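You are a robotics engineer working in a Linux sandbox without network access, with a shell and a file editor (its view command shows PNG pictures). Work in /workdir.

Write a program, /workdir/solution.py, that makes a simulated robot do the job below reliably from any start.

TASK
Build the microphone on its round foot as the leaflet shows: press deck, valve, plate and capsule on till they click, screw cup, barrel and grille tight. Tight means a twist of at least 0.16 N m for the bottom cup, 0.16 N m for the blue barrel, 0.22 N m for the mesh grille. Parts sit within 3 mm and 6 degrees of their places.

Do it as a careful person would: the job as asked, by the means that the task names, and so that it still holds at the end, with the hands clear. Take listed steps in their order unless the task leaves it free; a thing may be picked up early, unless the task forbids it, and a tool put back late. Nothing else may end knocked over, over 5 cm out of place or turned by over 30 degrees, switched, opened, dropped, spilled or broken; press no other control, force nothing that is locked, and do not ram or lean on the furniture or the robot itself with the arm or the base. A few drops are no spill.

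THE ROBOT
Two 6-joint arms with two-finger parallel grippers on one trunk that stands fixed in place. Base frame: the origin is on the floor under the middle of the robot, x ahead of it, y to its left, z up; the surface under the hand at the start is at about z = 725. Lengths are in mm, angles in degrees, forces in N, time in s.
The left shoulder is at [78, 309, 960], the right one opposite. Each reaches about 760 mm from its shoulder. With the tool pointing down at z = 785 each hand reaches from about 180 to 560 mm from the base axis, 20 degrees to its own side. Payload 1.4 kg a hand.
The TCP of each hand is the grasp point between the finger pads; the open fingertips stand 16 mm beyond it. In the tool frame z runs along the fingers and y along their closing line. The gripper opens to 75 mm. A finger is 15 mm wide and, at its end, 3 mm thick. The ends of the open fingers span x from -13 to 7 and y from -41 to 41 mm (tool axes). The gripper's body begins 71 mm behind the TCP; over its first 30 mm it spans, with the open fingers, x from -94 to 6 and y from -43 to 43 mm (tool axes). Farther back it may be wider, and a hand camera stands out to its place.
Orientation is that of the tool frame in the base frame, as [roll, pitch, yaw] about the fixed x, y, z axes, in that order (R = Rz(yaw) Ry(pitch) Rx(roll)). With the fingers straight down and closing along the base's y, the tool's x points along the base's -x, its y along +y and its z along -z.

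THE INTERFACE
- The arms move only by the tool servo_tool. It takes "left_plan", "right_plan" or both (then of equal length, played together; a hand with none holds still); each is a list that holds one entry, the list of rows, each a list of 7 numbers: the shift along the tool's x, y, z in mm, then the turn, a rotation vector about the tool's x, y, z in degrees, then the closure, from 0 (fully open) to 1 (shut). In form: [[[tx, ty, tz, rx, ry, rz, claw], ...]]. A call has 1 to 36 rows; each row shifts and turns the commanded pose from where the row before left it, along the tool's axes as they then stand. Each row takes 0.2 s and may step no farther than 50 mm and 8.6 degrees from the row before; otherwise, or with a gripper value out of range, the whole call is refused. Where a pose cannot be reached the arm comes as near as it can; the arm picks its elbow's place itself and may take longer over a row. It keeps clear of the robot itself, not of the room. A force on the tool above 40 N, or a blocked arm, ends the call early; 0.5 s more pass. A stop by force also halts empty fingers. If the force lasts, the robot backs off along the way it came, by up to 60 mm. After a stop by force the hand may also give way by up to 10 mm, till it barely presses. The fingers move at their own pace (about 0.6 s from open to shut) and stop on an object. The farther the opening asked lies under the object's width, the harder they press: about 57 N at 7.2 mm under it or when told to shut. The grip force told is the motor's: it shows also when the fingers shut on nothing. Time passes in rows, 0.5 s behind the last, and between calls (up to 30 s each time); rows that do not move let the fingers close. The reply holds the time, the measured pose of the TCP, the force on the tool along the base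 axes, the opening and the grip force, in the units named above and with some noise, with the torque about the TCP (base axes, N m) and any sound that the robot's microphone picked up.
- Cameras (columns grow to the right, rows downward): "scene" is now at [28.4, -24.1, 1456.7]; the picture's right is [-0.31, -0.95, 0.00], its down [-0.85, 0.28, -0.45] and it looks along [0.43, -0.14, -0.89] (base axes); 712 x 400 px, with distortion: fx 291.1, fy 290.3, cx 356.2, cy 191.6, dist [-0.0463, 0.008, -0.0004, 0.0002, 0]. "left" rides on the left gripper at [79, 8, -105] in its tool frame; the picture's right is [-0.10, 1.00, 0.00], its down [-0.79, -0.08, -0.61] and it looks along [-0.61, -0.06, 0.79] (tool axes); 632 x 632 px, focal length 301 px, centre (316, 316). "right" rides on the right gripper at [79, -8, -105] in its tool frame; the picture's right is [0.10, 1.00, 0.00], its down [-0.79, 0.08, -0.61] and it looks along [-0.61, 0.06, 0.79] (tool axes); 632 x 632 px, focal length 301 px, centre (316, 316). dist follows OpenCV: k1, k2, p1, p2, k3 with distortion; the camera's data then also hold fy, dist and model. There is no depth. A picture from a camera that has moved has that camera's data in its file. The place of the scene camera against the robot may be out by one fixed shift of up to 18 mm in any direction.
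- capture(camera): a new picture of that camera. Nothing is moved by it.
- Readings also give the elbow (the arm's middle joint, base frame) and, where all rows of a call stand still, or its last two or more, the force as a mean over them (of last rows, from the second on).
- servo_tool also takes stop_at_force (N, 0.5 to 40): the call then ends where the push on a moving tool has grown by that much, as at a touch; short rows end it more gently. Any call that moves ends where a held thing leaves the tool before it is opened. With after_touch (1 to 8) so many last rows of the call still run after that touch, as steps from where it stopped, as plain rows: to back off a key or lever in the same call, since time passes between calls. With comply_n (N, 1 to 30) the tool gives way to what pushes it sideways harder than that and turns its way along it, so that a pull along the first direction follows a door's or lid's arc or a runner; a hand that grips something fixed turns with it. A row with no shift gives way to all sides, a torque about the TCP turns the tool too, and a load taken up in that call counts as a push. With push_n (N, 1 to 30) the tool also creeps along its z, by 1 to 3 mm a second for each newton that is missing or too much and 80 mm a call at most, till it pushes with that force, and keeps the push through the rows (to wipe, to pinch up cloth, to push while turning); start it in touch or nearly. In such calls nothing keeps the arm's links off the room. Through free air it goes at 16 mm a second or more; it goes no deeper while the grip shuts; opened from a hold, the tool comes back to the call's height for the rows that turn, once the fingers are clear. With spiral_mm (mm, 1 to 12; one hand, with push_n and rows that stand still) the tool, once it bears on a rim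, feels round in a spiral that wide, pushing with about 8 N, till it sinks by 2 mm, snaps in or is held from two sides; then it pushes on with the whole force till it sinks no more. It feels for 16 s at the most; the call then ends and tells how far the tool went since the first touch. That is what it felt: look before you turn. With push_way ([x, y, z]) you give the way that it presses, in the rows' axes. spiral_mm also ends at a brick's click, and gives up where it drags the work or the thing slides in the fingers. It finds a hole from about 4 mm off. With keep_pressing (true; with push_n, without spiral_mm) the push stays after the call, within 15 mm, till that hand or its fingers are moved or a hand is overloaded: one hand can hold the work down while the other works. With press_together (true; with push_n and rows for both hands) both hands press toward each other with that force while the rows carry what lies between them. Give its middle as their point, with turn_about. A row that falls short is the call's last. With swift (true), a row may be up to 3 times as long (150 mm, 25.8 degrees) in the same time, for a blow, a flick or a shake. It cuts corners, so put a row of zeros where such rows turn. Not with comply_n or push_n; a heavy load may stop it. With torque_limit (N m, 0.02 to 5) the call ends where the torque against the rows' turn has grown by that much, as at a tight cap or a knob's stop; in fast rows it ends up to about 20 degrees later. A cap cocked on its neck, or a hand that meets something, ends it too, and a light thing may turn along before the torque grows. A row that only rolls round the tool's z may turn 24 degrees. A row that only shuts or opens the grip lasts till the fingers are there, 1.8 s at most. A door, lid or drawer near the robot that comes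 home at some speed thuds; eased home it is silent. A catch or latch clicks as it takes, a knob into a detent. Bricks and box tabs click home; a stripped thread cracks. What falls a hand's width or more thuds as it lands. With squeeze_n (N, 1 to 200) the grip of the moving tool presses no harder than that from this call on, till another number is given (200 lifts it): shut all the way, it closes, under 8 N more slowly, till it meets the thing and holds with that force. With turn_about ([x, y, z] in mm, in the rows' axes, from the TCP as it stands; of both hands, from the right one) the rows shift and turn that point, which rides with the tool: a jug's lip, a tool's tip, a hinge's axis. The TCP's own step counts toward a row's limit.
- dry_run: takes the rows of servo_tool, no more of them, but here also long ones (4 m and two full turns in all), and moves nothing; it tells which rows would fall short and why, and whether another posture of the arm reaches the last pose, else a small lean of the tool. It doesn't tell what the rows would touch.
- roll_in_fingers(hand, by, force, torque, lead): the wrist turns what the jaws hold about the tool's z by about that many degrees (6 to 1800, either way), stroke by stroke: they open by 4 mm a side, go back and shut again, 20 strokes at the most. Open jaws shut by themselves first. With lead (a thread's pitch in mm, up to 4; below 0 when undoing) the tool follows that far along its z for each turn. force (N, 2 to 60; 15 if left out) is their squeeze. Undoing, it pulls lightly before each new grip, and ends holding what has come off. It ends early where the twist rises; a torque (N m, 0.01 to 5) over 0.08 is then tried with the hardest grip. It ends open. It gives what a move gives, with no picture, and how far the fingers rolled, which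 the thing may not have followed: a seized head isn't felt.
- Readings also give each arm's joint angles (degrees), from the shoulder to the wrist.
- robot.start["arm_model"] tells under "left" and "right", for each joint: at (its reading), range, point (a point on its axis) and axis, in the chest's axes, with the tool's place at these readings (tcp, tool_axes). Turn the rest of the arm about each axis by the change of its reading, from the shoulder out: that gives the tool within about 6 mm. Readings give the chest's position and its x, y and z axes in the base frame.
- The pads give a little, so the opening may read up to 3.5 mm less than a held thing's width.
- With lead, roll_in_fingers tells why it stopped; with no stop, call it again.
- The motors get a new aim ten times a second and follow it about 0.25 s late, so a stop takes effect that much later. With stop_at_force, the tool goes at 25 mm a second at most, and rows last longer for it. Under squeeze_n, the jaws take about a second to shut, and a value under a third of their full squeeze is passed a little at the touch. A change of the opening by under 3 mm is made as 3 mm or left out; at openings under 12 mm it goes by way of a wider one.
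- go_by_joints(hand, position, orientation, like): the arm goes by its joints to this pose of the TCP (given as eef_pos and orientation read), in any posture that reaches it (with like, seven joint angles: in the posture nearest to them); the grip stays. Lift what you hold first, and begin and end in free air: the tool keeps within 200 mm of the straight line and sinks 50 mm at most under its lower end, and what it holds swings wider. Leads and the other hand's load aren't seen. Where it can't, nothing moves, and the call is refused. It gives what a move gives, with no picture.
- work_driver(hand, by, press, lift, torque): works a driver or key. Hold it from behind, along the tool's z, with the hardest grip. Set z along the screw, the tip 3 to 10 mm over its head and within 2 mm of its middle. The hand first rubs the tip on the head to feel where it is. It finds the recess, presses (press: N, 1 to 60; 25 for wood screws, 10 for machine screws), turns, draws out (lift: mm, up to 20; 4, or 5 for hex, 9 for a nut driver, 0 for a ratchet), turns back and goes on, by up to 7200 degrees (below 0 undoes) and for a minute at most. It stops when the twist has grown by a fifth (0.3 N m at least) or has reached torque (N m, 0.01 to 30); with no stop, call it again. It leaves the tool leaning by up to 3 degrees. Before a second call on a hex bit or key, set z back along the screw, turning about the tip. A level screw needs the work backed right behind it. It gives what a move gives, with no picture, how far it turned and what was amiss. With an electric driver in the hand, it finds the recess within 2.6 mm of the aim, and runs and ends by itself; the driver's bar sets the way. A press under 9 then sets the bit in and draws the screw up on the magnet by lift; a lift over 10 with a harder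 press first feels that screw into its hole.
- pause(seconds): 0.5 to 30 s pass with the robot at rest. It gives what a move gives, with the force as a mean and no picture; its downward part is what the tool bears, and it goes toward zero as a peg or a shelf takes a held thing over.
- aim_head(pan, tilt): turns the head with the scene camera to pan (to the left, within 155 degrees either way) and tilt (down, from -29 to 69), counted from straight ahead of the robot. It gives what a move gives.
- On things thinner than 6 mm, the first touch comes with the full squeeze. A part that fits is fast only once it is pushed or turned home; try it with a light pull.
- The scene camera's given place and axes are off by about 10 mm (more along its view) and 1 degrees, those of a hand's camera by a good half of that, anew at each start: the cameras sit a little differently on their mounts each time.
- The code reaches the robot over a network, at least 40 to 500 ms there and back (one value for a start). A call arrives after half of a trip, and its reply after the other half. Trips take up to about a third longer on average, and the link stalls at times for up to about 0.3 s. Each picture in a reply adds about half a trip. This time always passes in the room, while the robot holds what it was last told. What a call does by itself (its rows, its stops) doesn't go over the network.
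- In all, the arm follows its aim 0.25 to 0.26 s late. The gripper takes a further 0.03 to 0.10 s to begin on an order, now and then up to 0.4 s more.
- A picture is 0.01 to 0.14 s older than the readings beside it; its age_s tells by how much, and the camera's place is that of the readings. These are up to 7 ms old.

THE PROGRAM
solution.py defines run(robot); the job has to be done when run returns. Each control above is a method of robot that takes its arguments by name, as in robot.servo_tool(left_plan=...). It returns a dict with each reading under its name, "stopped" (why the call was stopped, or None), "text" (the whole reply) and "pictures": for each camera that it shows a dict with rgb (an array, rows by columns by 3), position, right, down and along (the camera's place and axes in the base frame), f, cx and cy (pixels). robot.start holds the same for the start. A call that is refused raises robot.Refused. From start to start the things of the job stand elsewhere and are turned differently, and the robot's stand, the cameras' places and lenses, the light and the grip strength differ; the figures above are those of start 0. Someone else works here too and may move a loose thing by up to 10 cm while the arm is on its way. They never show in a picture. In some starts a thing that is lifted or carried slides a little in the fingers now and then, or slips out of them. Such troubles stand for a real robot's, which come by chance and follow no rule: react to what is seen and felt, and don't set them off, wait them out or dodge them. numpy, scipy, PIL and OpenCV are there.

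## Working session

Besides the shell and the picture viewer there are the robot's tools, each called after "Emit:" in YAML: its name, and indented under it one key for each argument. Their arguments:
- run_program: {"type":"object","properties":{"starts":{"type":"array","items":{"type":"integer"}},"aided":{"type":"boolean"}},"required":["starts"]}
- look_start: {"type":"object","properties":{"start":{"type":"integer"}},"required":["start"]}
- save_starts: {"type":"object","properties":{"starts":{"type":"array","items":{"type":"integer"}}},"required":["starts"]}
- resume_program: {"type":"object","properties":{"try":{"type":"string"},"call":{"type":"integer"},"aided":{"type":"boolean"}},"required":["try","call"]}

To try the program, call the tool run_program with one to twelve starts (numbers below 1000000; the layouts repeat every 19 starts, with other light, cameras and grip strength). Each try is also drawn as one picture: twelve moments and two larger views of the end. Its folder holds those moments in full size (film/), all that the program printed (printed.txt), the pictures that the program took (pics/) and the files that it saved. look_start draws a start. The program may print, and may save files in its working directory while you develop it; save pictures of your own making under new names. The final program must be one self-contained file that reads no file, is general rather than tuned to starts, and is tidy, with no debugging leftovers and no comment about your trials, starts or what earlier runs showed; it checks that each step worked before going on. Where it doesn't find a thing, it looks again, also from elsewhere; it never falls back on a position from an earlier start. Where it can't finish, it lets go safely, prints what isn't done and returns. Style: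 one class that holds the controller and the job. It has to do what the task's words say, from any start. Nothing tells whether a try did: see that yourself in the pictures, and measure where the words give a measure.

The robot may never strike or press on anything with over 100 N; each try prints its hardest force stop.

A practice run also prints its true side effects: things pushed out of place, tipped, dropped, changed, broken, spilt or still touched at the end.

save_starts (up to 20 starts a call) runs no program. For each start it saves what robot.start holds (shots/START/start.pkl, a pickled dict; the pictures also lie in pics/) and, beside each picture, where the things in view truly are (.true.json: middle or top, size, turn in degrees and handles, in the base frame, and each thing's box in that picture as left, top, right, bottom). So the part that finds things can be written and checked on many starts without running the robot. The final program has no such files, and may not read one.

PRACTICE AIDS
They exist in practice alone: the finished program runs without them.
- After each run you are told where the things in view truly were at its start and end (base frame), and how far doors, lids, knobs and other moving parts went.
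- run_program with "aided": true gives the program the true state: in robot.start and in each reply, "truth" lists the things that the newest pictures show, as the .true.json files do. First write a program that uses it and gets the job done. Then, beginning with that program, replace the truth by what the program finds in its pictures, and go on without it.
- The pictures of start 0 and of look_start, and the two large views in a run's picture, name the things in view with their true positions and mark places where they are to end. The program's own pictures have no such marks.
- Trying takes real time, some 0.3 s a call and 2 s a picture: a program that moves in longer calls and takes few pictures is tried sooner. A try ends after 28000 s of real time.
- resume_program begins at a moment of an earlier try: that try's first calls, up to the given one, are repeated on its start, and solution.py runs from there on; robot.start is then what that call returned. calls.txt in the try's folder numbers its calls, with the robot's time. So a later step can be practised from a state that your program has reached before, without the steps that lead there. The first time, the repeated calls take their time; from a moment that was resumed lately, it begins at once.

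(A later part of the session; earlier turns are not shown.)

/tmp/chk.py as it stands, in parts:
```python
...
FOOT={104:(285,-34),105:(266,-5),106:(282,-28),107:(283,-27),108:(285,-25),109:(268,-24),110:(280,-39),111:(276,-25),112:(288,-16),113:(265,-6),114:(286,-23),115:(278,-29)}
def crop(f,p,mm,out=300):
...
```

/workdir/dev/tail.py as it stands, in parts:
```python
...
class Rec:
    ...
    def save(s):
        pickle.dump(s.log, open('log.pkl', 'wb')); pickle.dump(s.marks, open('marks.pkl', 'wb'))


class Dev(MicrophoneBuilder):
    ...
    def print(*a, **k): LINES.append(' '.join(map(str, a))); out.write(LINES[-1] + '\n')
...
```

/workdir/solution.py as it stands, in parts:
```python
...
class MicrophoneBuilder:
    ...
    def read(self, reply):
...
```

```bash
cd /workdir && cat /tmp/chk.py; ls runs/025_start104 ; ls runs/025_start104/pics | wc -l; ls runs/025_start104/pics | head -8; cat runs/025_start104/printed.txt; head -5 runs/025_start104/calls.txt; wc -l runs/025_start104/calls.txt
```

```text
import glob,json,sys,cv2,numpy as np
from PIL import Image
FOOT={104:(285,-34),105:(266,-5),106:(282,-28),107:(283,-27),108:(285,-25),109:(268,-24),110:(280,-39),111:(276,-25),112:(288,-16),113:(265,-6),114:(286,-23),115:(278,-29)}
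def crop(f,p,mm,out=300):
    j=json.load(open(f[:-3]+'json')); R=np.array([j['right'],j['down'],j['along']]); c=R@(np.array(p)-j['position']); u=R@(np.array(p)+[0,0,20]-j['position'])
    if c[2]<120 or c[2]>400: return None,0
    px=lambda c: c[:2]/c[2]*j['f']+316
    a,b=px(c),px(u)
    if np.abs(a-316).max()>270: return None,0
    d=(b-a)/np.linalg.norm(b-a); s=2*mm*j['f']/c[2]/out
    A=np.array([[-d[1],-d[0]],[d[0],-d[1]]])*s
    M=np.c_[A,a-A@[out/2,out/2]]
    ray=np.array(p)-j['position']
    return cv2.warpAffine(np.array(Image.open(f).convert('RGB')),M,(out,out),flags=cv2.INTER_CUBIC|cv2.WARP_INVERSE_MAP),abs(ray[2])/np.linalg.norm(ray)
rows=[[],[]]
for s,(x,y) in FOOT.items():
    fs=sorted([f for f in glob.glob(f'/workdir/runs/025_start{s}/pics/*.png') if 'scene' not in f],key=lambda f:int(f.split('/')[-1].split('_')[0]))
    best=[[],[]]
    for f in fs[20:]:
        for k,(z,mm) in enumerate(((828,68),(905,58))):
            im,slope=crop(f,(x,y,z),mm)
            if im is None or slope>.5: continue
            h=cv2.cvtColor(im,cv2.COLOR_RGB2HSV)[40:170,90:210]
            n=(((h[...,0]>45)&(h[...,0]<85)&(h[...,1]>90)).sum() if k==0 else ((h[...,0]>14)&(h[...,0]<30)&(h[...,1]>150)&(h[...,2]<200)).sum())
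            red=cv2.cvtColor(im,cv2.COLOR_RGB2HSV)[170:260,90:210]; red=(((red[...,0]<7)|(red[...,0]>172))&(red[...,1]>140)).sum()
            if n>(500 if k==0 else 400) and (k==0 or red>500 and n<7000): best[k].append((f,im,n))
    for k in (0,1):
        if best[k]:
            top=max(b[2] for b in best[k]); f,im,_=[b for b in best[k] if b[2]>.6*top][-1]
        else: f,im='none',np.zeros((300,300,3),np.uint8)
        im=np.ascontiguousarray(im); t=f"{s} {f.split('/')[-1][:5]}"; cv2.putText(im,t,(3,14),0,.5,(0,0,0),3); cv2.putText(im,t,(3,14),0,.5,(255,255,0),1); rows[k].append(im)
ims=rows[0]+rows[1]
Image.fromarray(np.vstack([np.hstack(ims[i:i+6]) for i in range(0,24,6)])).save('/tmp/a.png')
calls.txt
film
film.png
pics
printed.txt
solution.py
416
000_left.json
000_left.png
000_right.json
000_right.png
000_scene.json
000_scene.png
003_left.json
003_left.png
The microphone is built.
1 1.0 s go_by_joints
2 3.6 s servo_tool
3 3.8 s capture
4 6.7 s servo_tool
5 6.9 s capture
924 runs/025_start104/calls.txt
```

```bash
cd /workdir && grep -nE "    def " solution.py | sed -n 1,200p
```

```text
661:    def density(colour):
702:    def lines(fine, coarse):
747:    def __init__(self, robot):
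762:    def start_filter(self):
776:    def read(self, reply):
787:    def listen(self, reply):
793:    def fade_drift(self, hand, kept):
801:    def base(self, hand):
804:    def bent(self, hand, q):
812:    def tool(self, hand, q=None):
816:    def joints_for(self, hand, T):
822:    def pose(self, name):
828:    def middle(self, name):
831:    def camera(self, view):
834:    def tool_rows(self, hand, q):
842:    def pose_rows(self, name, q):
851:    def set_thing(self, name, pose, covariance, holder=None):
861:    def add_doubt(self, name, covariance):
866:    def correct(self, rows, information, pull):
875:    def shift_state(self, step):
883:    def view_of(self, hand, picture):
889:    def photograph(self, hand):
894:    def blockers(self, view, name):
901:    def as_seen(self, view, name):
909:    def compare(self, view, name, doubt=0):
924:    def observe(self, view, name, least=0.3):
932:    def learn(self, view, name, fit):
937:    def find_fingers(self, views):
947:    def revisit(self, view):
952:    def pixels_of(self, view, points):
960:    def rim_offsets(self, view, reach):
974:    def find_board(self, views):
997:    def cover(self, view, shape, pose):
1007:    def prepare(self, view, name):
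1025:    def at_rest(self, name, states):
1040:    def likeliest(self, name, views, spots):
1079:    def wrong_way_round(self, views, pose):
1087:    def spots(self, around=(0, 0), reach=np.inf, spared=0):
1095:    def find(self, name, views, spots):
1107:    def reconsider(self, view, name):
1120:    def weigh_ends(self, view):
1129:    def check_ends(self, view, name):
1143:    def check_guides(self, view):
1160:    def balls(self, hand, q, width):
1168:    def room_at(self, points, skip=(), limit=85):
1181:    def clearance(self, hand, q, width, skip=(), carried=None):
1192:    def apart(self, hand, q, other_q):
1200:    def route(self, hand, goal, width):
1233:    def send(self, hand, aims, still=0, **options):
1256:    def mind_grip(self, hand):
1269:    def get_in_step(self, hand):
1282:    def lead(self, hand, q, way):
1289:    def follow(self, hand, path, still=0, smoothly=True, loads=None, **options):
1301:    def make_way(self, hand, path):
1308:    def travel(self, hand, goal, opening=None):
1322:    def line(self, hand, T, step=20, still=2, **options):
1330:    def step_joints(self, hand, steps):
1337:    def corrections(self, hand, T, point, dipping):
1355:    def settle(self, hand, T, within, point=np.zeros(3), tries=6, dipping=False):
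1366:    def dip(self, hand, T, point, beyond):
1374:    def grip(self, hand, opening, squeeze=200):
1381:    def strain(self, hand, tools, width, heights, skip=(), least=0.9):
1395:    def screened(self, name, eyes):
1401:    def picks(self, name, pose, easy=False):
1424:    def place_of(self, name):
1430:    def seats(self, name):
1435:    def seat_strain(self, name, hand, grasp, least=0.9):
1443:    def free_spots(self, name):
1453:    def plan(self, name, just_aside=False):
1467:    def staging(self, name, picks):
1485:    def laying(self, name, picks, spots, crowding):
1509:    def look(self, hand, *names):
1514:    def study(self, views, names):
1532:    def slides(self, view, name):
1546:    def mind_slide(self, views, name):
1567:    def slide_doubt(self, name, shift, angle):
1575:    def loosen(self, name, shift, angle):
1578:    def sight(self, hand, name):
1591:    def lose(self, name, why):
1597:    def approach(self, name, pick):
1606:    def pinch(self, name, pick):
1626:    def take(self, name, pick):
1632:    def check_hold(self, hand):
1641:    def lean_on(self, hand, force, q=None):
1652:    def let_go(self, hand, opening, height=45):
1658:    def put_down(self, name, pose):
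1668:    def leave(self, name, pose, doubt=2):
1678:    def watch(self, hand, target, work):
1704:    def look_at_work(self, *names):
1710:    def seat(self, name):
1716:    def tool_at_seat(self, name, height):
1719:    def work_postures(self, name):
1733:    def offset(self, name):
1737:    def is_in(self, name, rim):
1743:    def lies_well(self, name):
1753:    def bring(self, name):
1772:    def enter(self, name, rim):
1798:    def can_bear(self, hand, force):
1803:    def wiggle(self, hand):
1811:    def lower(self, name):
1818:    def press(self, hand, name, grasp, most):
1826:    def press_on_top(self, name):
1831:        def top():
1850:    def arc(self, name, way, height):
1859:    def screw(self, name):
1888:    def tighten(self, hand, force):
1899:    def stack(self, name, pose, doubt):
1902:    def release(self, name):
1913:    def retake(self, name):
1922:    def confirm(self, name):
1934:    def mount(self, name):
1960:    def viewpoints(self, scatter=0):
1970:    def views_from(self, points):
1977:    def survey(self):
1992:    def find_on_stack(self, name):
2006:    def locate(self, name):
2023:    def choose_site(self):
2033:    def place_foot(self, name):
2055:    def fetch(self, name, just_aside=False):
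2069:    def make_room(self, name, just_aside):
2085:    def put_aside(self, name):
2088:    def recover(self):
2107:    def persist(self, step, name):
2121:    def withdraw(self):
2132:    def build(self):
```

```bash
cd /workdir && cat > /tmp/chk2.py <<'EOF'
import glob,json,cv2,numpy as np
from PIL import Image
src=open('/tmp/chk.py').read().split("rows=[[],[]]")[0]
exec(src)
rows=[[],[]]
for s,(x,y) in FOOT.items():
    fs=sorted([f for f in glob.glob(f'/workdir/runs/025_start{s}/pics/*.png') if 'scene' not in f],key=lambda f:int(f.split('/')[-1].split('_')[0]))
    valve=[];caps=[]
    for f in fs[20:]:
        im,slope=crop(f,(x,y,828),68)
        if im is not None and slope<.75:
            h=cv2.cvtColor(im,cv2.COLOR_RGB2HSV)
            g=((h[40:190,90:210,0]>45)&(h[40:190,90:210,0]<85)&(h[40:190,90:210,1]>90)).sum()
            r=h[90:190,100:200]; red=(((r[...,0]<7)|(r[...,0]>172))&(r[...,1]>150)&(r[...,2]>90)).sum()
            if g>500 and red<60: valve.append((f,im,g))
        im,slope=crop(f,(x,y,905),58)
        if im is not None and slope<.6:
            h=cv2.cvtColor(im,cv2.COLOR_RGB2HSV)
            t=h[40:170,90:210]; gold=((t[...,0]>14)&(t[...,0]<30)&(t[...,1]>150)).sum()
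            top=h[0:40,80:220]; foam=((top[...,0]>14)&(top[...,0]<30)&(top[...,1]>170)).mean()
            r=h[170:260,90:210]; red=(((r[...,0]<7)|(r[...,0]>172))&(r[...,1]>140)).sum()
            if 900<gold<7000 and red>500 and foam<.05: caps.append((f,im,gold))
    for k,L in enumerate((valve,caps)):
        if L:
            top=max(b[2] for b in L); f,im,_=[b for b in L if b[2]>.6*top][-1]
        else: f,im='none',np.zeros((300,300,3),np.uint8)
        im=np.ascontiguousarray(im); t=f"{s} {f.split('/')[-1][:5]}"; cv2.putText(im,t,(3,14),0,.5,(0,0,0),3); cv2.putText(im,t,(3,14),0,.5,(255,255,0),1); rows[k].append(im)
ims=rows[0]+rows[1]
Image.fromarray(np.vstack([np.hstack(ims[i:i+6]) for i in range(0,24,6)])).save('/tmp/b.png')
EOF
python /tmp/chk2.py; for s in $(seq 104 115); do echo "== $s"; cat runs/025_start$s/printed.txt; done; sed -n 1811,1960p solution.py
```

```text
== 104
The microphone is built.
== 105
The microphone is built.
== 106
The microphone is built.
== 107
The microphone is built.
== 108
The microphone is built.
== 109
Trouble: the grille doesn't lie right in the fingers.
The microphone is built.
== 110
The microphone is built.
== 111
Trouble: the card isn't between the fingers.
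The microphone is built.
== 112
The microphone is built.
== 113
Trouble: the foot has slipped out of the fingers.
The microphone is built.
== 114
Trouble: the valve doesn't lie right in the fingers.
The microphone is built.
== 115
Trouble: the windscreen doesn't lie right in the fingers.
The microphone is built.
    def lower(self, name):
        """Slides a part that has entered down as far as it goes with little force."""
        part, hand = PARTS[name], self.things[name].holder
        self.line(hand, self.tool_at_seat(name, min(part.thread, self.offset(name)[2] - 1)), step=6)
        self.lean_on(hand, part.push if part.joint == "push" else 4)
        self.wiggle(hand)

    def press(self, hand, name, grasp, most):
        """Presses harder and harder, square to the seat, till the part clicks or the force is the most."""
        for force in range(10, most + 1, 4):
            square = self.seat(name) @ grasp
            q = self.joints_for(hand, rise(self.tool(hand)[2, 3] - square[2, 3]) @ square)
            if self.fast or not (self.can_bear(hand, force) and self.lean_on(hand, force, q)):
                break

    def press_on_top(self, name):
        """Presses a part that lies loose in its fit home with the fingertips."""
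        *point, opening = PARTS[name].top
        grasps = frame(p=point) @ spin(np.arange(0, 360, 15)) @ frame(DOWN) @ frame(p=-FINGERTIP)

        def top():
            return self.seat(name) @ rise(max(self.offset(name)[2], 0))
        costs = np.array([self.strain(hand, top() @ grasps, opening, (4, 12, 25), (name,) * (name != "deck")) for hand in HANDS])
        if costs.min() == np.inf:
            raise RuntimeError(f"no hand gets over the {name}")
        hand, grasp = HANDS[costs.min(1).argmin()], grasps[costs.min(0).argmin()]
        self.travel(OTHER[hand], REST[OTHER[hand]], 75)
        self.travel(hand, self.joints_for(hand, rise(25) @ top() @ grasp), opening)
        self.look(hand, *self.fitted, name)
        self.line(hand, rise(7) @ top() @ grasp, step=10)
        self.look(hand, *self.fitted, name)
        self.dip(hand, top() @ grasp, FINGERTIP, 2.5)
        self.press(hand, name, grasp, PARTS[name].push + 10)
        self.lean_on(hand, 0)
        self.line(hand, rise(25) @ self.tool(hand))
        self.stack(name, top(), spread([0.7, 0.7, PARTS[name].entry / 3], [1.5, 1.5, 3]))
        self.grip(hand, 75)
        self.look(hand, *self.fitted, name)

    def arc(self, name, way, height):
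        """Postures that carry the held part's grasp round its axis, for a stroke or as far as the arm goes."""
        hand = self.things[name].holder
        poses = self.seat(name) @ spin(way * np.r_[2, np.arange(7.5, STROKE + 1, 7.5)]) @ rise(height)
        path = self.joints_for(hand, poses @ inv(self.things[name].pose))
        free = ((joint_room(path) > 5) & (self.clearance(hand, path, 60, self.fitted) > -3)
                & (self.apart(hand, path, self.arms[OTHER[hand]].q) > ARMS_APART - 20))
        return path[np.minimum.accumulate(np.r_[True, free[1:]])]

    def screw(self, name):
        """Turns the held part stroke by stroke; where the twist rises, it is tightened in a fresh grip."""
        part, hand = PARTS[name], self.things[name].holder
        height, halts = min(self.offset(name)[2], part.thread), 0
        for _ in range(30):
            self.lean_on(hand, 9)
            start, limit = self.tool(hand), min(0.33 + 0.04 * halts, TWIST)
            free = self.follow(hand, self.arc(name, -1, self.offset(name)[2]), still=1, torque_limit=limit)
            turned = (heading((inv(start) @ self.tool(hand))[:3, 0]) + 90) % 360 - 90
            height = max(height - PITCH * turned / 360, 0)
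            self.lean_on(hand, 0)
            if self.offset(name)[2] > part.thread + 4:
                raise RuntimeError(f"the {name} isn't down on its thread")
            dragged = length(self.offset(name)[:2])
            free = free and dragged < 6
            self.grip(hand, part.width + 12)
            if not free:
                self.get_in_step(hand)
                self.loosen("foot", max(2, dragged), 0)
                self.look_at_work()
            back = self.arc(name, 1, height)[:None if free or height > 1 else 4]
            self.follow(hand, back, still=2)
            self.settle(hand, self.tool(hand, back[-1]), 1.2, tries=3)
            self.grip(hand, 0)
            if not free:
                self.fast, halts = self.tighten(hand, min(14 + 2 * halts, 22)), halts + 1
                if self.fast:
                    return

    def tighten(self, hand, force):
        """Winds the twist up slowly, bearing down so that the foot stays; True if the thread stands it."""
        self.lean_on(hand, force if self.can_bear(hand, force) else 14)
        aim = self.arms[hand].aim
        for roll in np.arange(2, 10):
            self.send(hand, [aim + np.eye(6)[5] * roll], still=2)
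            twist = self.reply[hand + "_torque"][2]
            if twist > TWIST or roll >= 5 and twist < TWIST / 3:
                break
        return twist > 0.75 * TWIST

    def stack(self, name, pose, doubt):
        self.set_thing(name, inv(self.pose("foot")) @ pose, doubt, "foot")

    def release(self, name):
        """Leaves a part on the stack and measures how it sits there."""
        hand = self.things[name].holder
        self.lean_on(hand, 0)
        rest = self.seat(name) @ rise(max(self.offset(name)[2], 0))
        self.stack(name, rest, spread([0.7, 0.7, 2], [1.5, 1.5, 3]))
        self.fell = False
        self.let_go(hand, min(75, PARTS[name].width + 12), 25)
        if (name not in self.look_at_work(name) or self.fell) and not self.fast:
            self.lose(name, "isn't to be seen in its fit")

    def retake(self, name):
        """Takes a part that is in its fit, but not home, straight from above."""
        picks = self.picks(name, self.pose(name))
        if not picks:
            raise RuntimeError(f"no hand can take the {name}")
        pick = min(picks, key=lambda pick: pick.cost + 2 * abs(pick.slant))
        self.approach(name, pick)
        self.pinch(name, pick)

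    def confirm(self, name):
        """Checks that a part is home; one that is fast there has its place for sure."""
        joint = PARTS[name].joint
        seated = length(self.offset(name)) < 3 and lean(self.pose(name)[:3, 2]) < 6
        if not {"click": self.fast, "screw": self.fast and seated}.get(joint, seated):
            self.fast = False
            raise RuntimeError(f"the {name} isn't home")
        if joint in ("click", "screw"):
            self.stack(name, self.seat(name), spread(0.15, [0.2, 0.2, 2]))
        self.fitted.append(name)
        self.fast = False

    def mount(self, name):
        """Fits a part, from wherever an earlier try has left it."""
        part, thing = PARTS[name], self.things[name]
        if not thing.holder:
            self.fetch(name)
        if thing.holder in HANDS:
            self.bring(name)
            self.fast = False
            for rim in part.rims:
                self.enter(name, rim)
        elif not (self.fast or part.top):
            self.retake(name)
        if thing.holder in HANDS:
            if not self.fast:
                self.lower(name)
            if part.joint == "click":
                self.press(thing.holder, name, inv(thing.pose), 26)
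            if part.joint == "screw":
                self.screw(name)
            self.release(name)
        if part.top and not self.fast:
            self.press_on_top(name)
        self.confirm(name)

    # ------------------------------------------------------------ the job

    def viewpoints(self, scatter=0):
```

View /tmp/b.png

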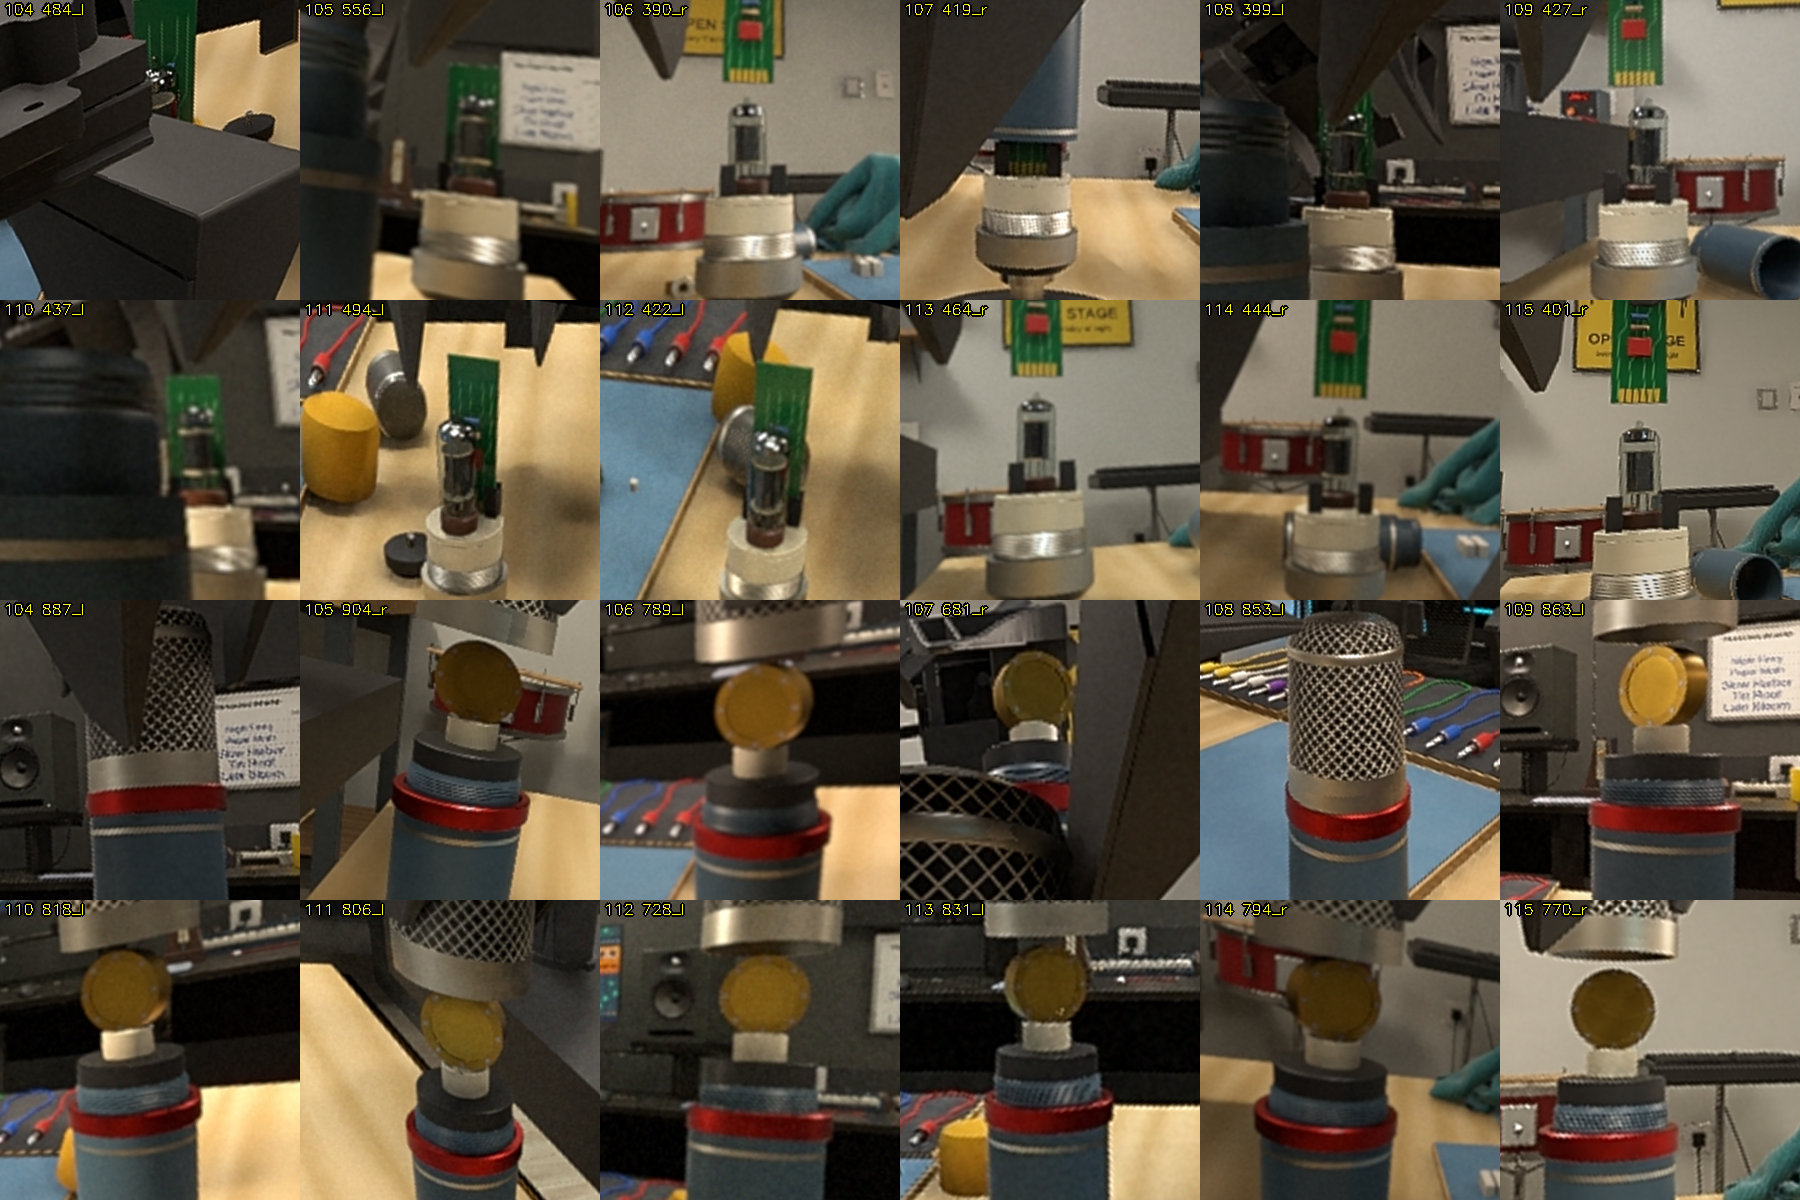

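```bash
cd /workdir && cat > /tmp/chk3.py <<'EOF'
exec(open('/tmp/chk.py').read().split("rows=[[],[]]")[0])
ims=[]
for s,z,mm,lo,hi in ((104,828,68,380,470),(107,828,68,280,360),(104,905,58,760,850),(108,905,58,690,790)):
    x,y=FOOT[s]
    fs=sorted([f for f in glob.glob(f'/workdir/runs/025_start{s}/pics/*.png') if 'scene' not in f],key=lambda f:int(f.split('/')[-1].split('_')[0]))
    L=[]
    for f in fs:
        n=int(f.split('/')[-1].split('_')[0])
        if lo<=n<=hi:
            im,slope=crop(f,(x,y,z),mm)
            if im is not None and slope<.6: L.append((f,im))
    for i in np.linspace(0,len(L)-1,6).astype(int):
        f,im=L[i]; im=np.ascontiguousarray(im); t=f"{s} {f.split('/')[-1][:5]}"; cv2.putText(im,t,(3,14),0,.5,(0,0,0),3); cv2.putText(im,t,(3,14),0,.5,(255,255,0),1); ims.append(im)
Image.fromarray(np.vstack([np.hstack(ims[i:i+6]) for i in range(0,24,6)])).save('/tmp/c.png')
fs=sorted([f for f in glob.glob('/workdir/runs/025_start113/pics/*.png') if 'scene' not in f],key=lambda f:int(f.split('/')[-1].split('_')[0]))
print([f.split('/')[-1][:5] for f in fs[:60]])
ims=[]
for f in fs[10:38]:
    im=np.array(Image.open(f).convert('RGB').resize((260,260))); t=f.split('/')[-1][:5]; cv2.putText(im,t,(3,14),0,.5,(0,0,0),3); cv2.putText(im,t,(3,14),0,.5,(255,255,0),1); ims.append(im)
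Image.fromarray(np.vstack([np.hstack(ims[i:i+7]) for i in range(0,28,7)])).save('/tmp/d.png')
EOF
python /tmp/chk3.py; sed -n 1,110p runs/025_start113/calls.txt | paste - - - - ; sed -n 1256,1268p solution.py; sed -n 1591,1668p solution.py; sed -n 2023,2147p solution.py
```

```text
['000_l', '000_r', '003_l', '006_l', '008_l', '011_l', '013_l', '015_l', '019_r', '022_r', '024_r', '027_r', '029_r', '031_r', '038_r', '040_r', '053_l', '059_l', '063_r', '069_r', '072_r', '085_r', '089_l', '092_l', '098_l', '107_l', '108_r', '111_l', '112_r', '118_l', '119_r', '294_l', '295_r', '307_l', '308_r', '310_l', '312_l', '320_l', '322_l', '323_r', '325_l', '326_r', '332_l', '333_r', '341_l', '342_r', '344_l', '346_l', '358_l', '363_l', '364_r', '366_l', '367_r', '376_l', '377_r', '388_l', '389_r', '394_r', '398_l', '402_r']
1 1.0 s go_by_joints	2 3.4 s servo_tool	3 3.5 s capture	4 6.3 s servo_tool
5 6.4 s capture	6 8.9 s servo_tool	7 9.0 s capture	8 11.8 s servo_tool
9 11.9 s capture	10 14.2 s servo_tool	11 14.3 s capture	12 16.5 s servo_tool
13 16.6 s capture	14 17.5 s go_by_joints	15 19.9 s servo_tool	16 20.0 s capture
17 22.8 s servo_tool	18 22.8 s capture	19 25.4 s servo_tool	20 25.5 s capture
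21 28.1 s servo_tool	22 28.2 s capture	23 30.6 s servo_tool	24 30.7 s capture
25 32.9 s servo_tool	26 32.9 s capture	27 63.8 s go_by_joints	28 66.3 s servo_tool
29 67.1 s go_by_joints	30 70.4 s servo_tool	31 70.5 s capture	32 73.9 s servo_tool
33 74.0 s capture	34 77.2 s servo_tool	35 78.4 s servo_tool	36 80.1 s servo_tool
37 81.1 s servo_tool	38 84.7 s servo_tool	39 85.9 s servo_tool	40 87.7 s servo_tool
41 88.6 s go_by_joints	42 91.7 s servo_tool	43 91.8 s capture	44 92.9 s go_by_joints
45 96.4 s servo_tool	46 97.2 s go_by_joints	47 99.6 s servo_tool	48 99.7 s capture
49 100.9 s go_by_joints	50 103.8 s servo_tool	51 103.9 s capture	52 107.3 s go_by_joints
53 110.2 s servo_tool	54 111.1 s go_by_joints	55 113.5 s servo_tool	56 113.6 s capture
57 116.9 s servo_tool	58 117.0 s capture	59 120.2 s servo_tool	60 121.5 s servo_tool
61 123.1 s servo_tool	62 124.3 s servo_tool	63 125.5 s servo_tool	64 126.7 s servo_tool
65 127.7 s servo_tool	66 136.1 s servo_tool	67 137.6 s servo_tool	68 139.6 s servo_tool
69 139.7 s capture	70 145.7 s go_by_joints	71 150.1 s servo_tool	72 150.2 s capture
73 153.4 s servo_tool	74 153.5 s capture	75 157.0 s servo_tool	76 158.8 s servo_tool
77 160.3 s servo_tool	78 162.4 s servo_tool	79 162.5 s capture	80 164.2 s go_by_joints
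81 168.0 s servo_tool	82 168.9 s go_by_joints	83 171.3 s servo_tool	84 173.1 s go_by_joints
85 178.0 s servo_tool	86 178.8 s go_by_joints	87 178.9 s capture	88 179.1 s capture
89 182.2 s servo_tool	90 182.3 s capture	91 182.5 s capture	92 185.2 s servo_tool
93 186.4 s servo_tool	94 187.6 s servo_tool	95 189.4 s servo_tool	96 191.3 s servo_tool
97 191.4 s capture	98 191.6 s capture	99 194.8 s servo_tool	100 195.9 s servo_tool
101 200.1 s servo_tool	102 200.9 s servo_tool	103 205.0 s servo_tool	104 206.0 s servo_tool
105 207.0 s servo_tool	106 209.7 s servo_tool	107 211.2 s servo_tool	108 212.2 s servo_tool
109 215.5 s servo_tool	110 216.5 s servo_tool		
    def mind_grip(self, hand):
        """Reads from the opening whether a held part is gone, squeezed or has shifted."""
        arm = self.arms[hand]
        if arm.held and arm.width < 0.5 * arm.held_width - 0.2:
            name, arm.held, arm.load = arm.held, None, 0
            self.lose(name, "has slipped out of the fingers")
        if arm.held and PARTS[arm.held].give:
            thing = self.things[arm.held]
            thing.shape = squeezed(arm.held, unit(thing.pose[1, :3] * [1, 1, 0]), arm.width)
        if arm.held and arm.closure == 1 and abs(arm.width - arm.held_width) > 3:
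            arm.held_width = arm.width
            self.loosen(arm.held, 10, 10)

    def lose(self, name, why):
        """Gives up the estimate of a thing, which has to be sought anew."""
        self.set_thing(name, self.pose(name), spread(30, 30))
        self.things[name].lost = True
        raise RuntimeError(f"the {name} {why}")

    def approach(self, name, pick):
        """Comes close over a thing; False if that shows that the pick doesn't suit."""
        hand = pick.hand
        self.travel(hand, self.joints_for(hand, rise(55) @ self.pose(name) @ pick.grasp), pick.opening)
        if not self.sight(hand, name):
            return False
        self.line(hand, rise(20) @ self.pose(name) @ pick.grasp)
        return self.sight(hand, name)

    def pinch(self, name, pick):
        hand, arm, part = pick.hand, self.arms[pick.hand], PARTS[name]
        self.line(hand, rise(5) @ self.pose(name) @ pick.grasp, step=12)
        self.settle(hand, rise(4) @ self.pose(name) @ pick.grasp, 2, tries=2)
        self.line(hand, self.pose(name) @ pick.grasp, step=4)
        self.settle(hand, self.pose(name) @ pick.grasp, 1)
        if arm.force[2] > 7:
            self.lean_on(hand, 0)
        self.handled.add(name)
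        before = self.tool(hand)
        width = self.grip(hand, (part.width - part.give) * (part.give > 0), part.squeeze)
        if not max(part.width - part.give - 5, 0.35) < width < part.width + 3:
            self.let_go(hand, pick.opening)
            self.lose(name, "isn't between the fingers")
        off = gap(np.eye(4), inv(self.tool(hand)) @ self.pose(name) @ pick.grasp)
        arm.taken_from, arm.grasp = self.pose(name), pick.grasp
        self.set_thing(name, nudge(off * [1, 0, 1, 0, 1, 0]) @ inv(pick.grasp), np.zeros((6, 6)), hand)
        self.loosen(name, 1.2 + length(gap(before, self.tool(hand))[:3]) / 3, 2)
        arm.held, arm.held_width, arm.load_point = name, width, np.zeros(3)

    def take(self, name, pick):
        self.pinch(name, pick)
        self.line(pick.hand, rise(55) @ self.tool(pick.hand))
        if not self.check_hold(pick.hand):
            raise RuntimeError(f"the {name} doesn't lie right in the fingers")

    def check_hold(self, hand):
        """Measures how the held thing lies between the fingers; False if it isn't to be made out."""
        name = self.arms[hand].held
        for shift, angle in ((0.5, 1), (4, 10)):
            self.loosen(name, shift, angle)
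            if name in self.look(hand, name).found:
                return True
        return False

    def lean_on(self, hand, force, q=None):
        """Sets the downward force of the held part or fingertips, from a posture or else from where the arm is."""
        arm = self.arms[hand]
        drift = slice(arm.slot + 24, arm.slot + 30)
        self.cov[drift, drift] += DRIFT * (max(force, -arm.load) / 6) ** 2
        arm.load, arm.load_point = -force, self.things[arm.held].pose[:3, 3] if arm.held else FINGERTIP
        arm.way = np.sign(joint_torques(hand, arm.q, arm.load_point, -force * UP)) * [0, 1, 1, 0, 0, 0]
        change = (arm.motors if q is None else q) + self.lead(hand, arm.q, arm.way) - arm.aim
        n = int(np.abs(change).max() / 2) + 1
        return self.send(hand, [arm.aim + change * (k + 1) / n for k in range(n)])

    def let_go(self, hand, opening, height=45):
        """Opens the fingers and lifts them clear."""
        self.arms[hand].held, self.arms[hand].load = None, 0
        self.grip(hand, opening)
        self.line(hand, rise(height) @ self.tool(hand))

    def put_down(self, name, pose):
        hand, thing = self.things[name].holder, self.things[name]
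        self.travel(hand, self.joints_for(hand, rise(40) @ pose @ inv(thing.pose)))
        self.check_hold(hand)
        if self.line(hand, rise(8) @ pose @ inv(thing.pose), step=8, stop_at_force=20):
            self.settle(hand, rise(7) @ pose @ inv(thing.pose), 2.5, tries=2)
            self.line(hand, rise(-3) @ pose @ inv(thing.pose), step=5)
        self.lean_on(hand, 0)
        self.leave(name, pose)

    def leave(self, name, pose, doubt=2):
    def choose_site(self):
        """A place for the foot that both hands reach, with few parts in the way; gives those parts."""
        sites = np.mgrid[265:311:5, -70:1:10, TABLE_Z:TABLE_Z + 1].reshape(3, -1).T
        sites = sites[apply(inv(self.pose("board")), sites)[:, 0] < -150 - 62 - 18]
        names = list(PARTS)[1:]
        near = np.array([length((sites - self.middle(n))[:, :2]) < WORK_ROOM + self.things[n].radius for n in names])
        k = (near.sum(0) + length(sites[:, :2] - (285, -30)) / 40).argmin()
        self.site = sites[k]
        return [name for name, close in zip(names, near[:, k]) if close]

    def place_foot(self, name):
        """Carries the foot to the site in one sweep: its weight bends the arm so far that a halt counts as blocked."""
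        poses, options = frame(p=self.site) @ spin(np.arange(0, 360, 15)), []
        for pick in self.picks(name, self.pose(name))[:40]:
            costs = self.strain(pick.hand, poses @ pick.grasp, 42, (0, 25, 55), (name,)) + pick.cost
            options.append((costs.min(), pick, poses[costs.argmin()]))
        _, pick, pose = min(options, key=lambda option: option[0])
        hand = pick.hand
        self.travel(OTHER[hand], REST[OTHER[hand]], 75)
        if not self.approach(name, pick):
            raise RuntimeError("the foot has been moved")
        self.pinch(name, pick)
        down = self.joints_for(hand, rise(np.array([30.0, 19, 10, 4, 0, -2, -3, -3])) @ pose @ pick.grasp)
        across = self.route(hand, down[0], self.arms[hand].width)
        self.make_way(hand, np.r_[across, down])
        path = np.r_[[across[0]] * 2, paced(hand, across, 30)[:-1], down]
        self.follow(hand, path, still=2, loads=FOOT_WEIGHT * np.r_[0.35, 0.7, np.ones(len(path) - 5), 0.7, 0.3, 0])
        self.leave(name, pose, doubt=5)
        if length(self.pose(name)[:2, 3] - self.site[:2]) > 20:
            raise RuntimeError("the foot hasn't got to its place")
        self.fitted.append(name)

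    def fetch(self, name, just_aside=False):
        """Takes a part so that it can be fitted, putting it down for a new grasp where need be."""
        for _ in range(8):
            pick, place = self.plan(name, just_aside)
            if pick is None:
                self.make_room(name, just_aside)
            elif self.approach(name, pick):
                self.take(name, pick)
                if place is not None:
                    self.put_down(name, place)
                if place is None or just_aside:
                    return
        raise RuntimeError(f"no hand gets a good hold of the {name}")

    def make_room(self, name, just_aside):
        """Looks closely at a part that no hand gets at, and puts aside a neighbour that is in the way."""
        hand = HANDS[int(self.middle(name)[1] < 0)]
        with suppress(ValueError):
            self.travel(hand, self.joints_for(hand, tool_pose(hand, self.middle(name) + 100 * UP, tilt=10)), 75)
            if not self.sight(hand, name) or self.plan(name, just_aside)[0]:
                return
        loose = [other for other in PARTS if other not in (name, "foot", "card", *self.fitted) and not self.things[other].lost]
        for other in sorted(loose, key=lambda other: length(self.middle(other) - self.middle(name)))[:3 * (not just_aside)]:
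            self.things[other].lost = True
            helps = self.plan(name)[0]
            self.things[other].lost = False
            if helps:
                return self.put_aside(other)
        self.lose(name, "lies where no hand can take it")

    def put_aside(self, name):
        self.fetch(name, just_aside=True)

    def recover(self):
        """Frees the hands after a trouble: a part stays in its fit if it is in, or else goes back where it was.

        The card, which wouldn't stand, stays in the hand."""
        for hand, arm in self.arms.items():
            name = arm.held
            if name == "foot":
                self.leave(name, frame(p=self.site), doubt=10)
            elif name and self.is_in(name, PARTS[name].entry):
                self.release(name)
            elif name:
                self.lean_on(hand, 0)
                if PARTS[name].on in self.fitted and length(self.offset(name)[:2]) < 15:
                    self.line(hand, rise(PARTS[name].over + HEADROOM - self.offset(name)[2]) @ self.tool(hand))
                if name != "card":
                    self.put_down(name, arm.taken_from)
            elif arm.width < 70 and arm.closure == 1:
                self.let_go(hand, 60, 25)

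    def persist(self, step, name):
        """Does a step for a part, and tries it afresh after a trouble."""
        for _ in range(6):
            try:
                for needed in ("foot", name):
                    if self.things[needed].lost:
                        self.locate(needed)
                return step(name)
            except Exception as trouble:
                print(f"Trouble: {trouble}.")
                with suppress(Exception):
                    self.recover()
        raise RuntimeError(f"the tries with the {name} are used up")

    def withdraw(self):
        """Lowers and lets go of anything that is still held, and takes both hands clear."""
        for hand, arm in self.arms.items():
            with suppress(Exception):
                if arm.held:
                    thing = self.things[arm.held]
                    room = self.room_at(apply(self.pose(arm.held), thing.skin), limit=300).min()
                    self.line(hand, rise(-room) @ self.tool(hand), step=8)
                    self.let_go(hand, 75)
                self.travel(hand, REST[hand], 75)

    def build(self):
        try:
            self.survey()
            for name in self.choose_site():
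                self.persist(self.put_aside, name)
            self.persist(self.place_foot, "foot")
            for name in list(PARTS)[1:]:
                self.persist(self.mount, name)
            print("The microphone is built.")
        except Exception as trouble:
            print(f"Not done, as {trouble}: {', '.join(name for name in PARTS if name not in self.fitted)}.")
        self.withdraw()


def run(robot):
    MicrophoneBuilder(robot).build()
```

View /tmp/c.png

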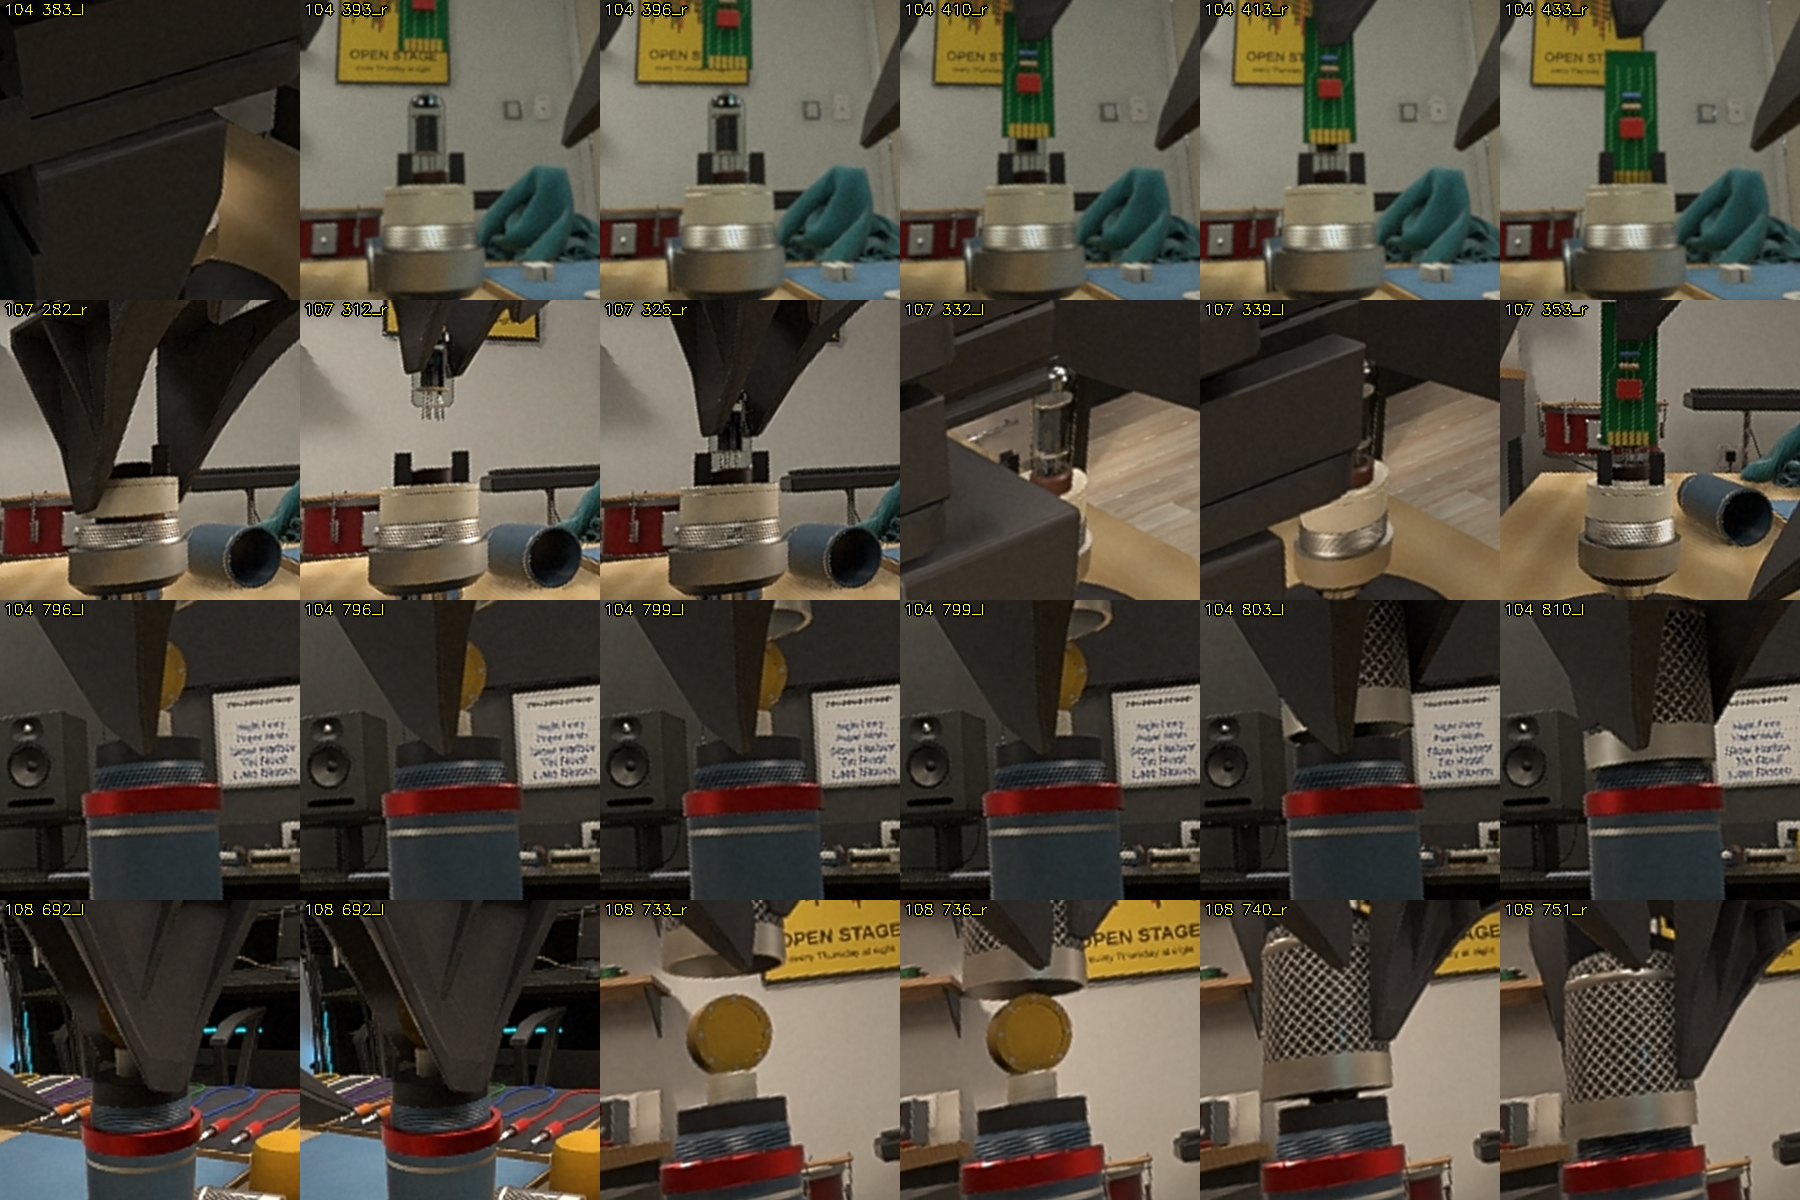

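View /tmp/d.png

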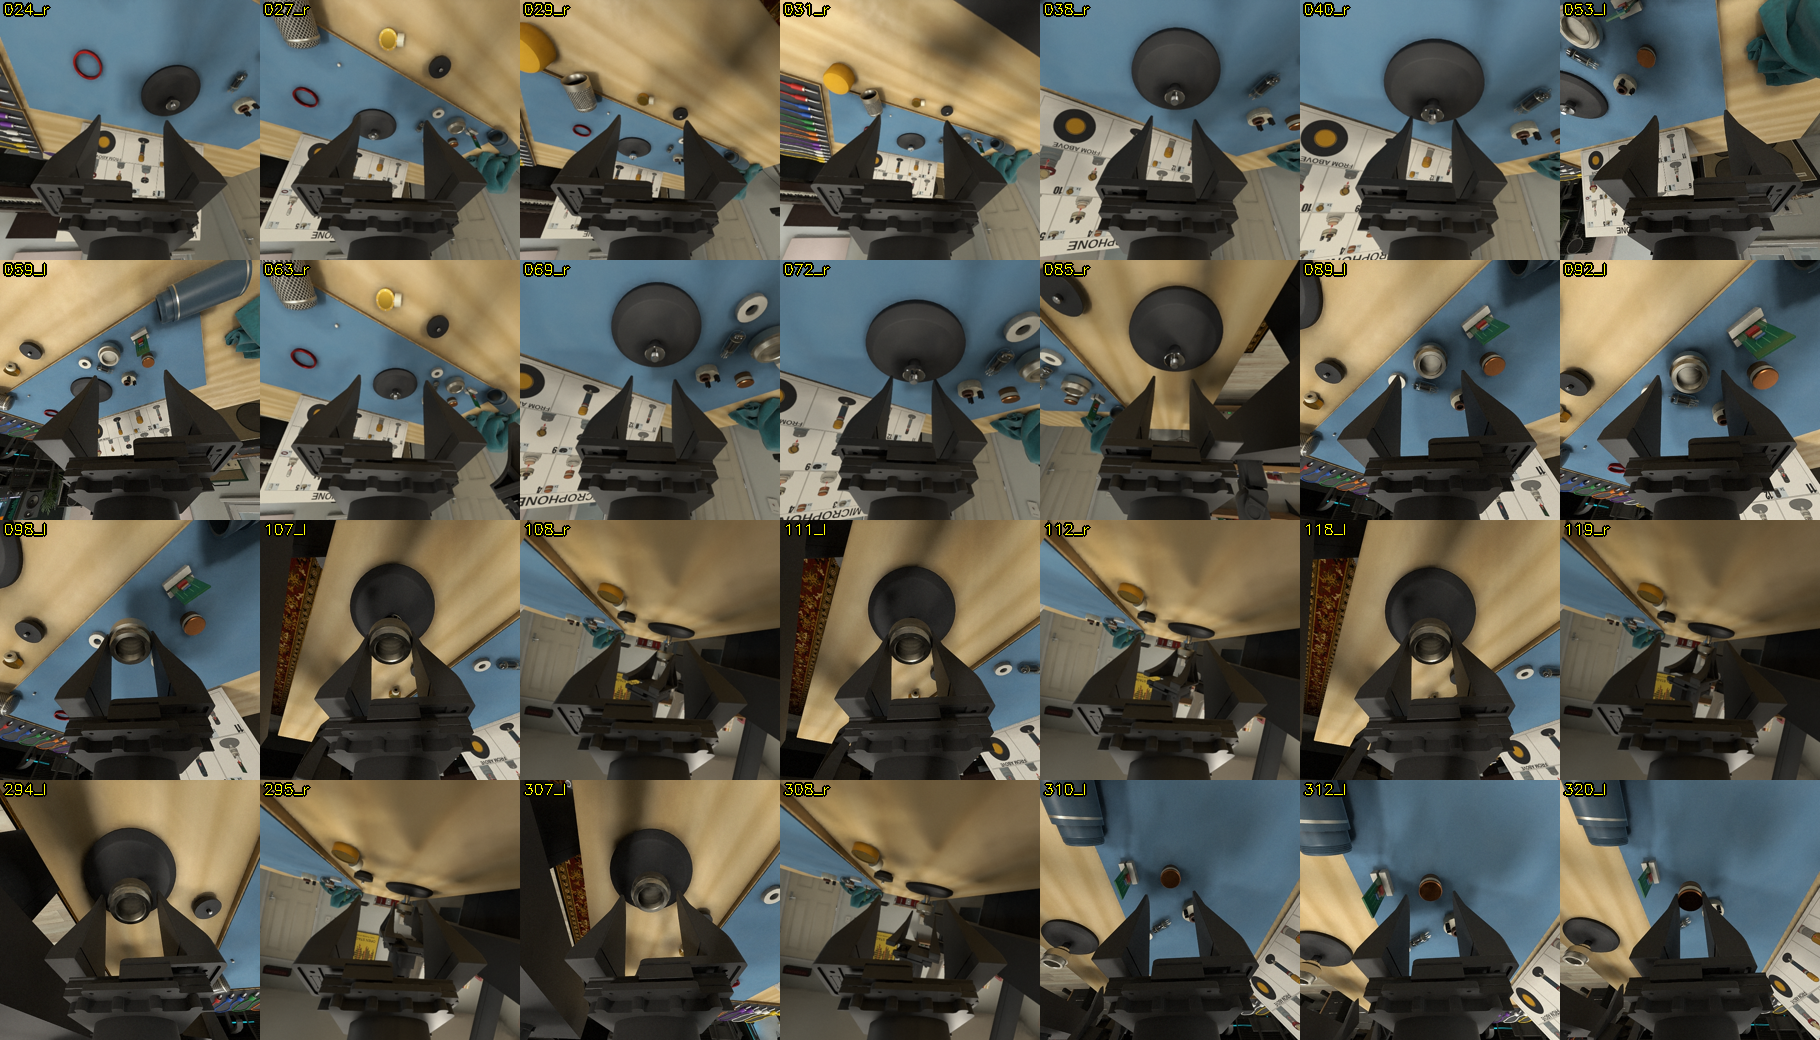

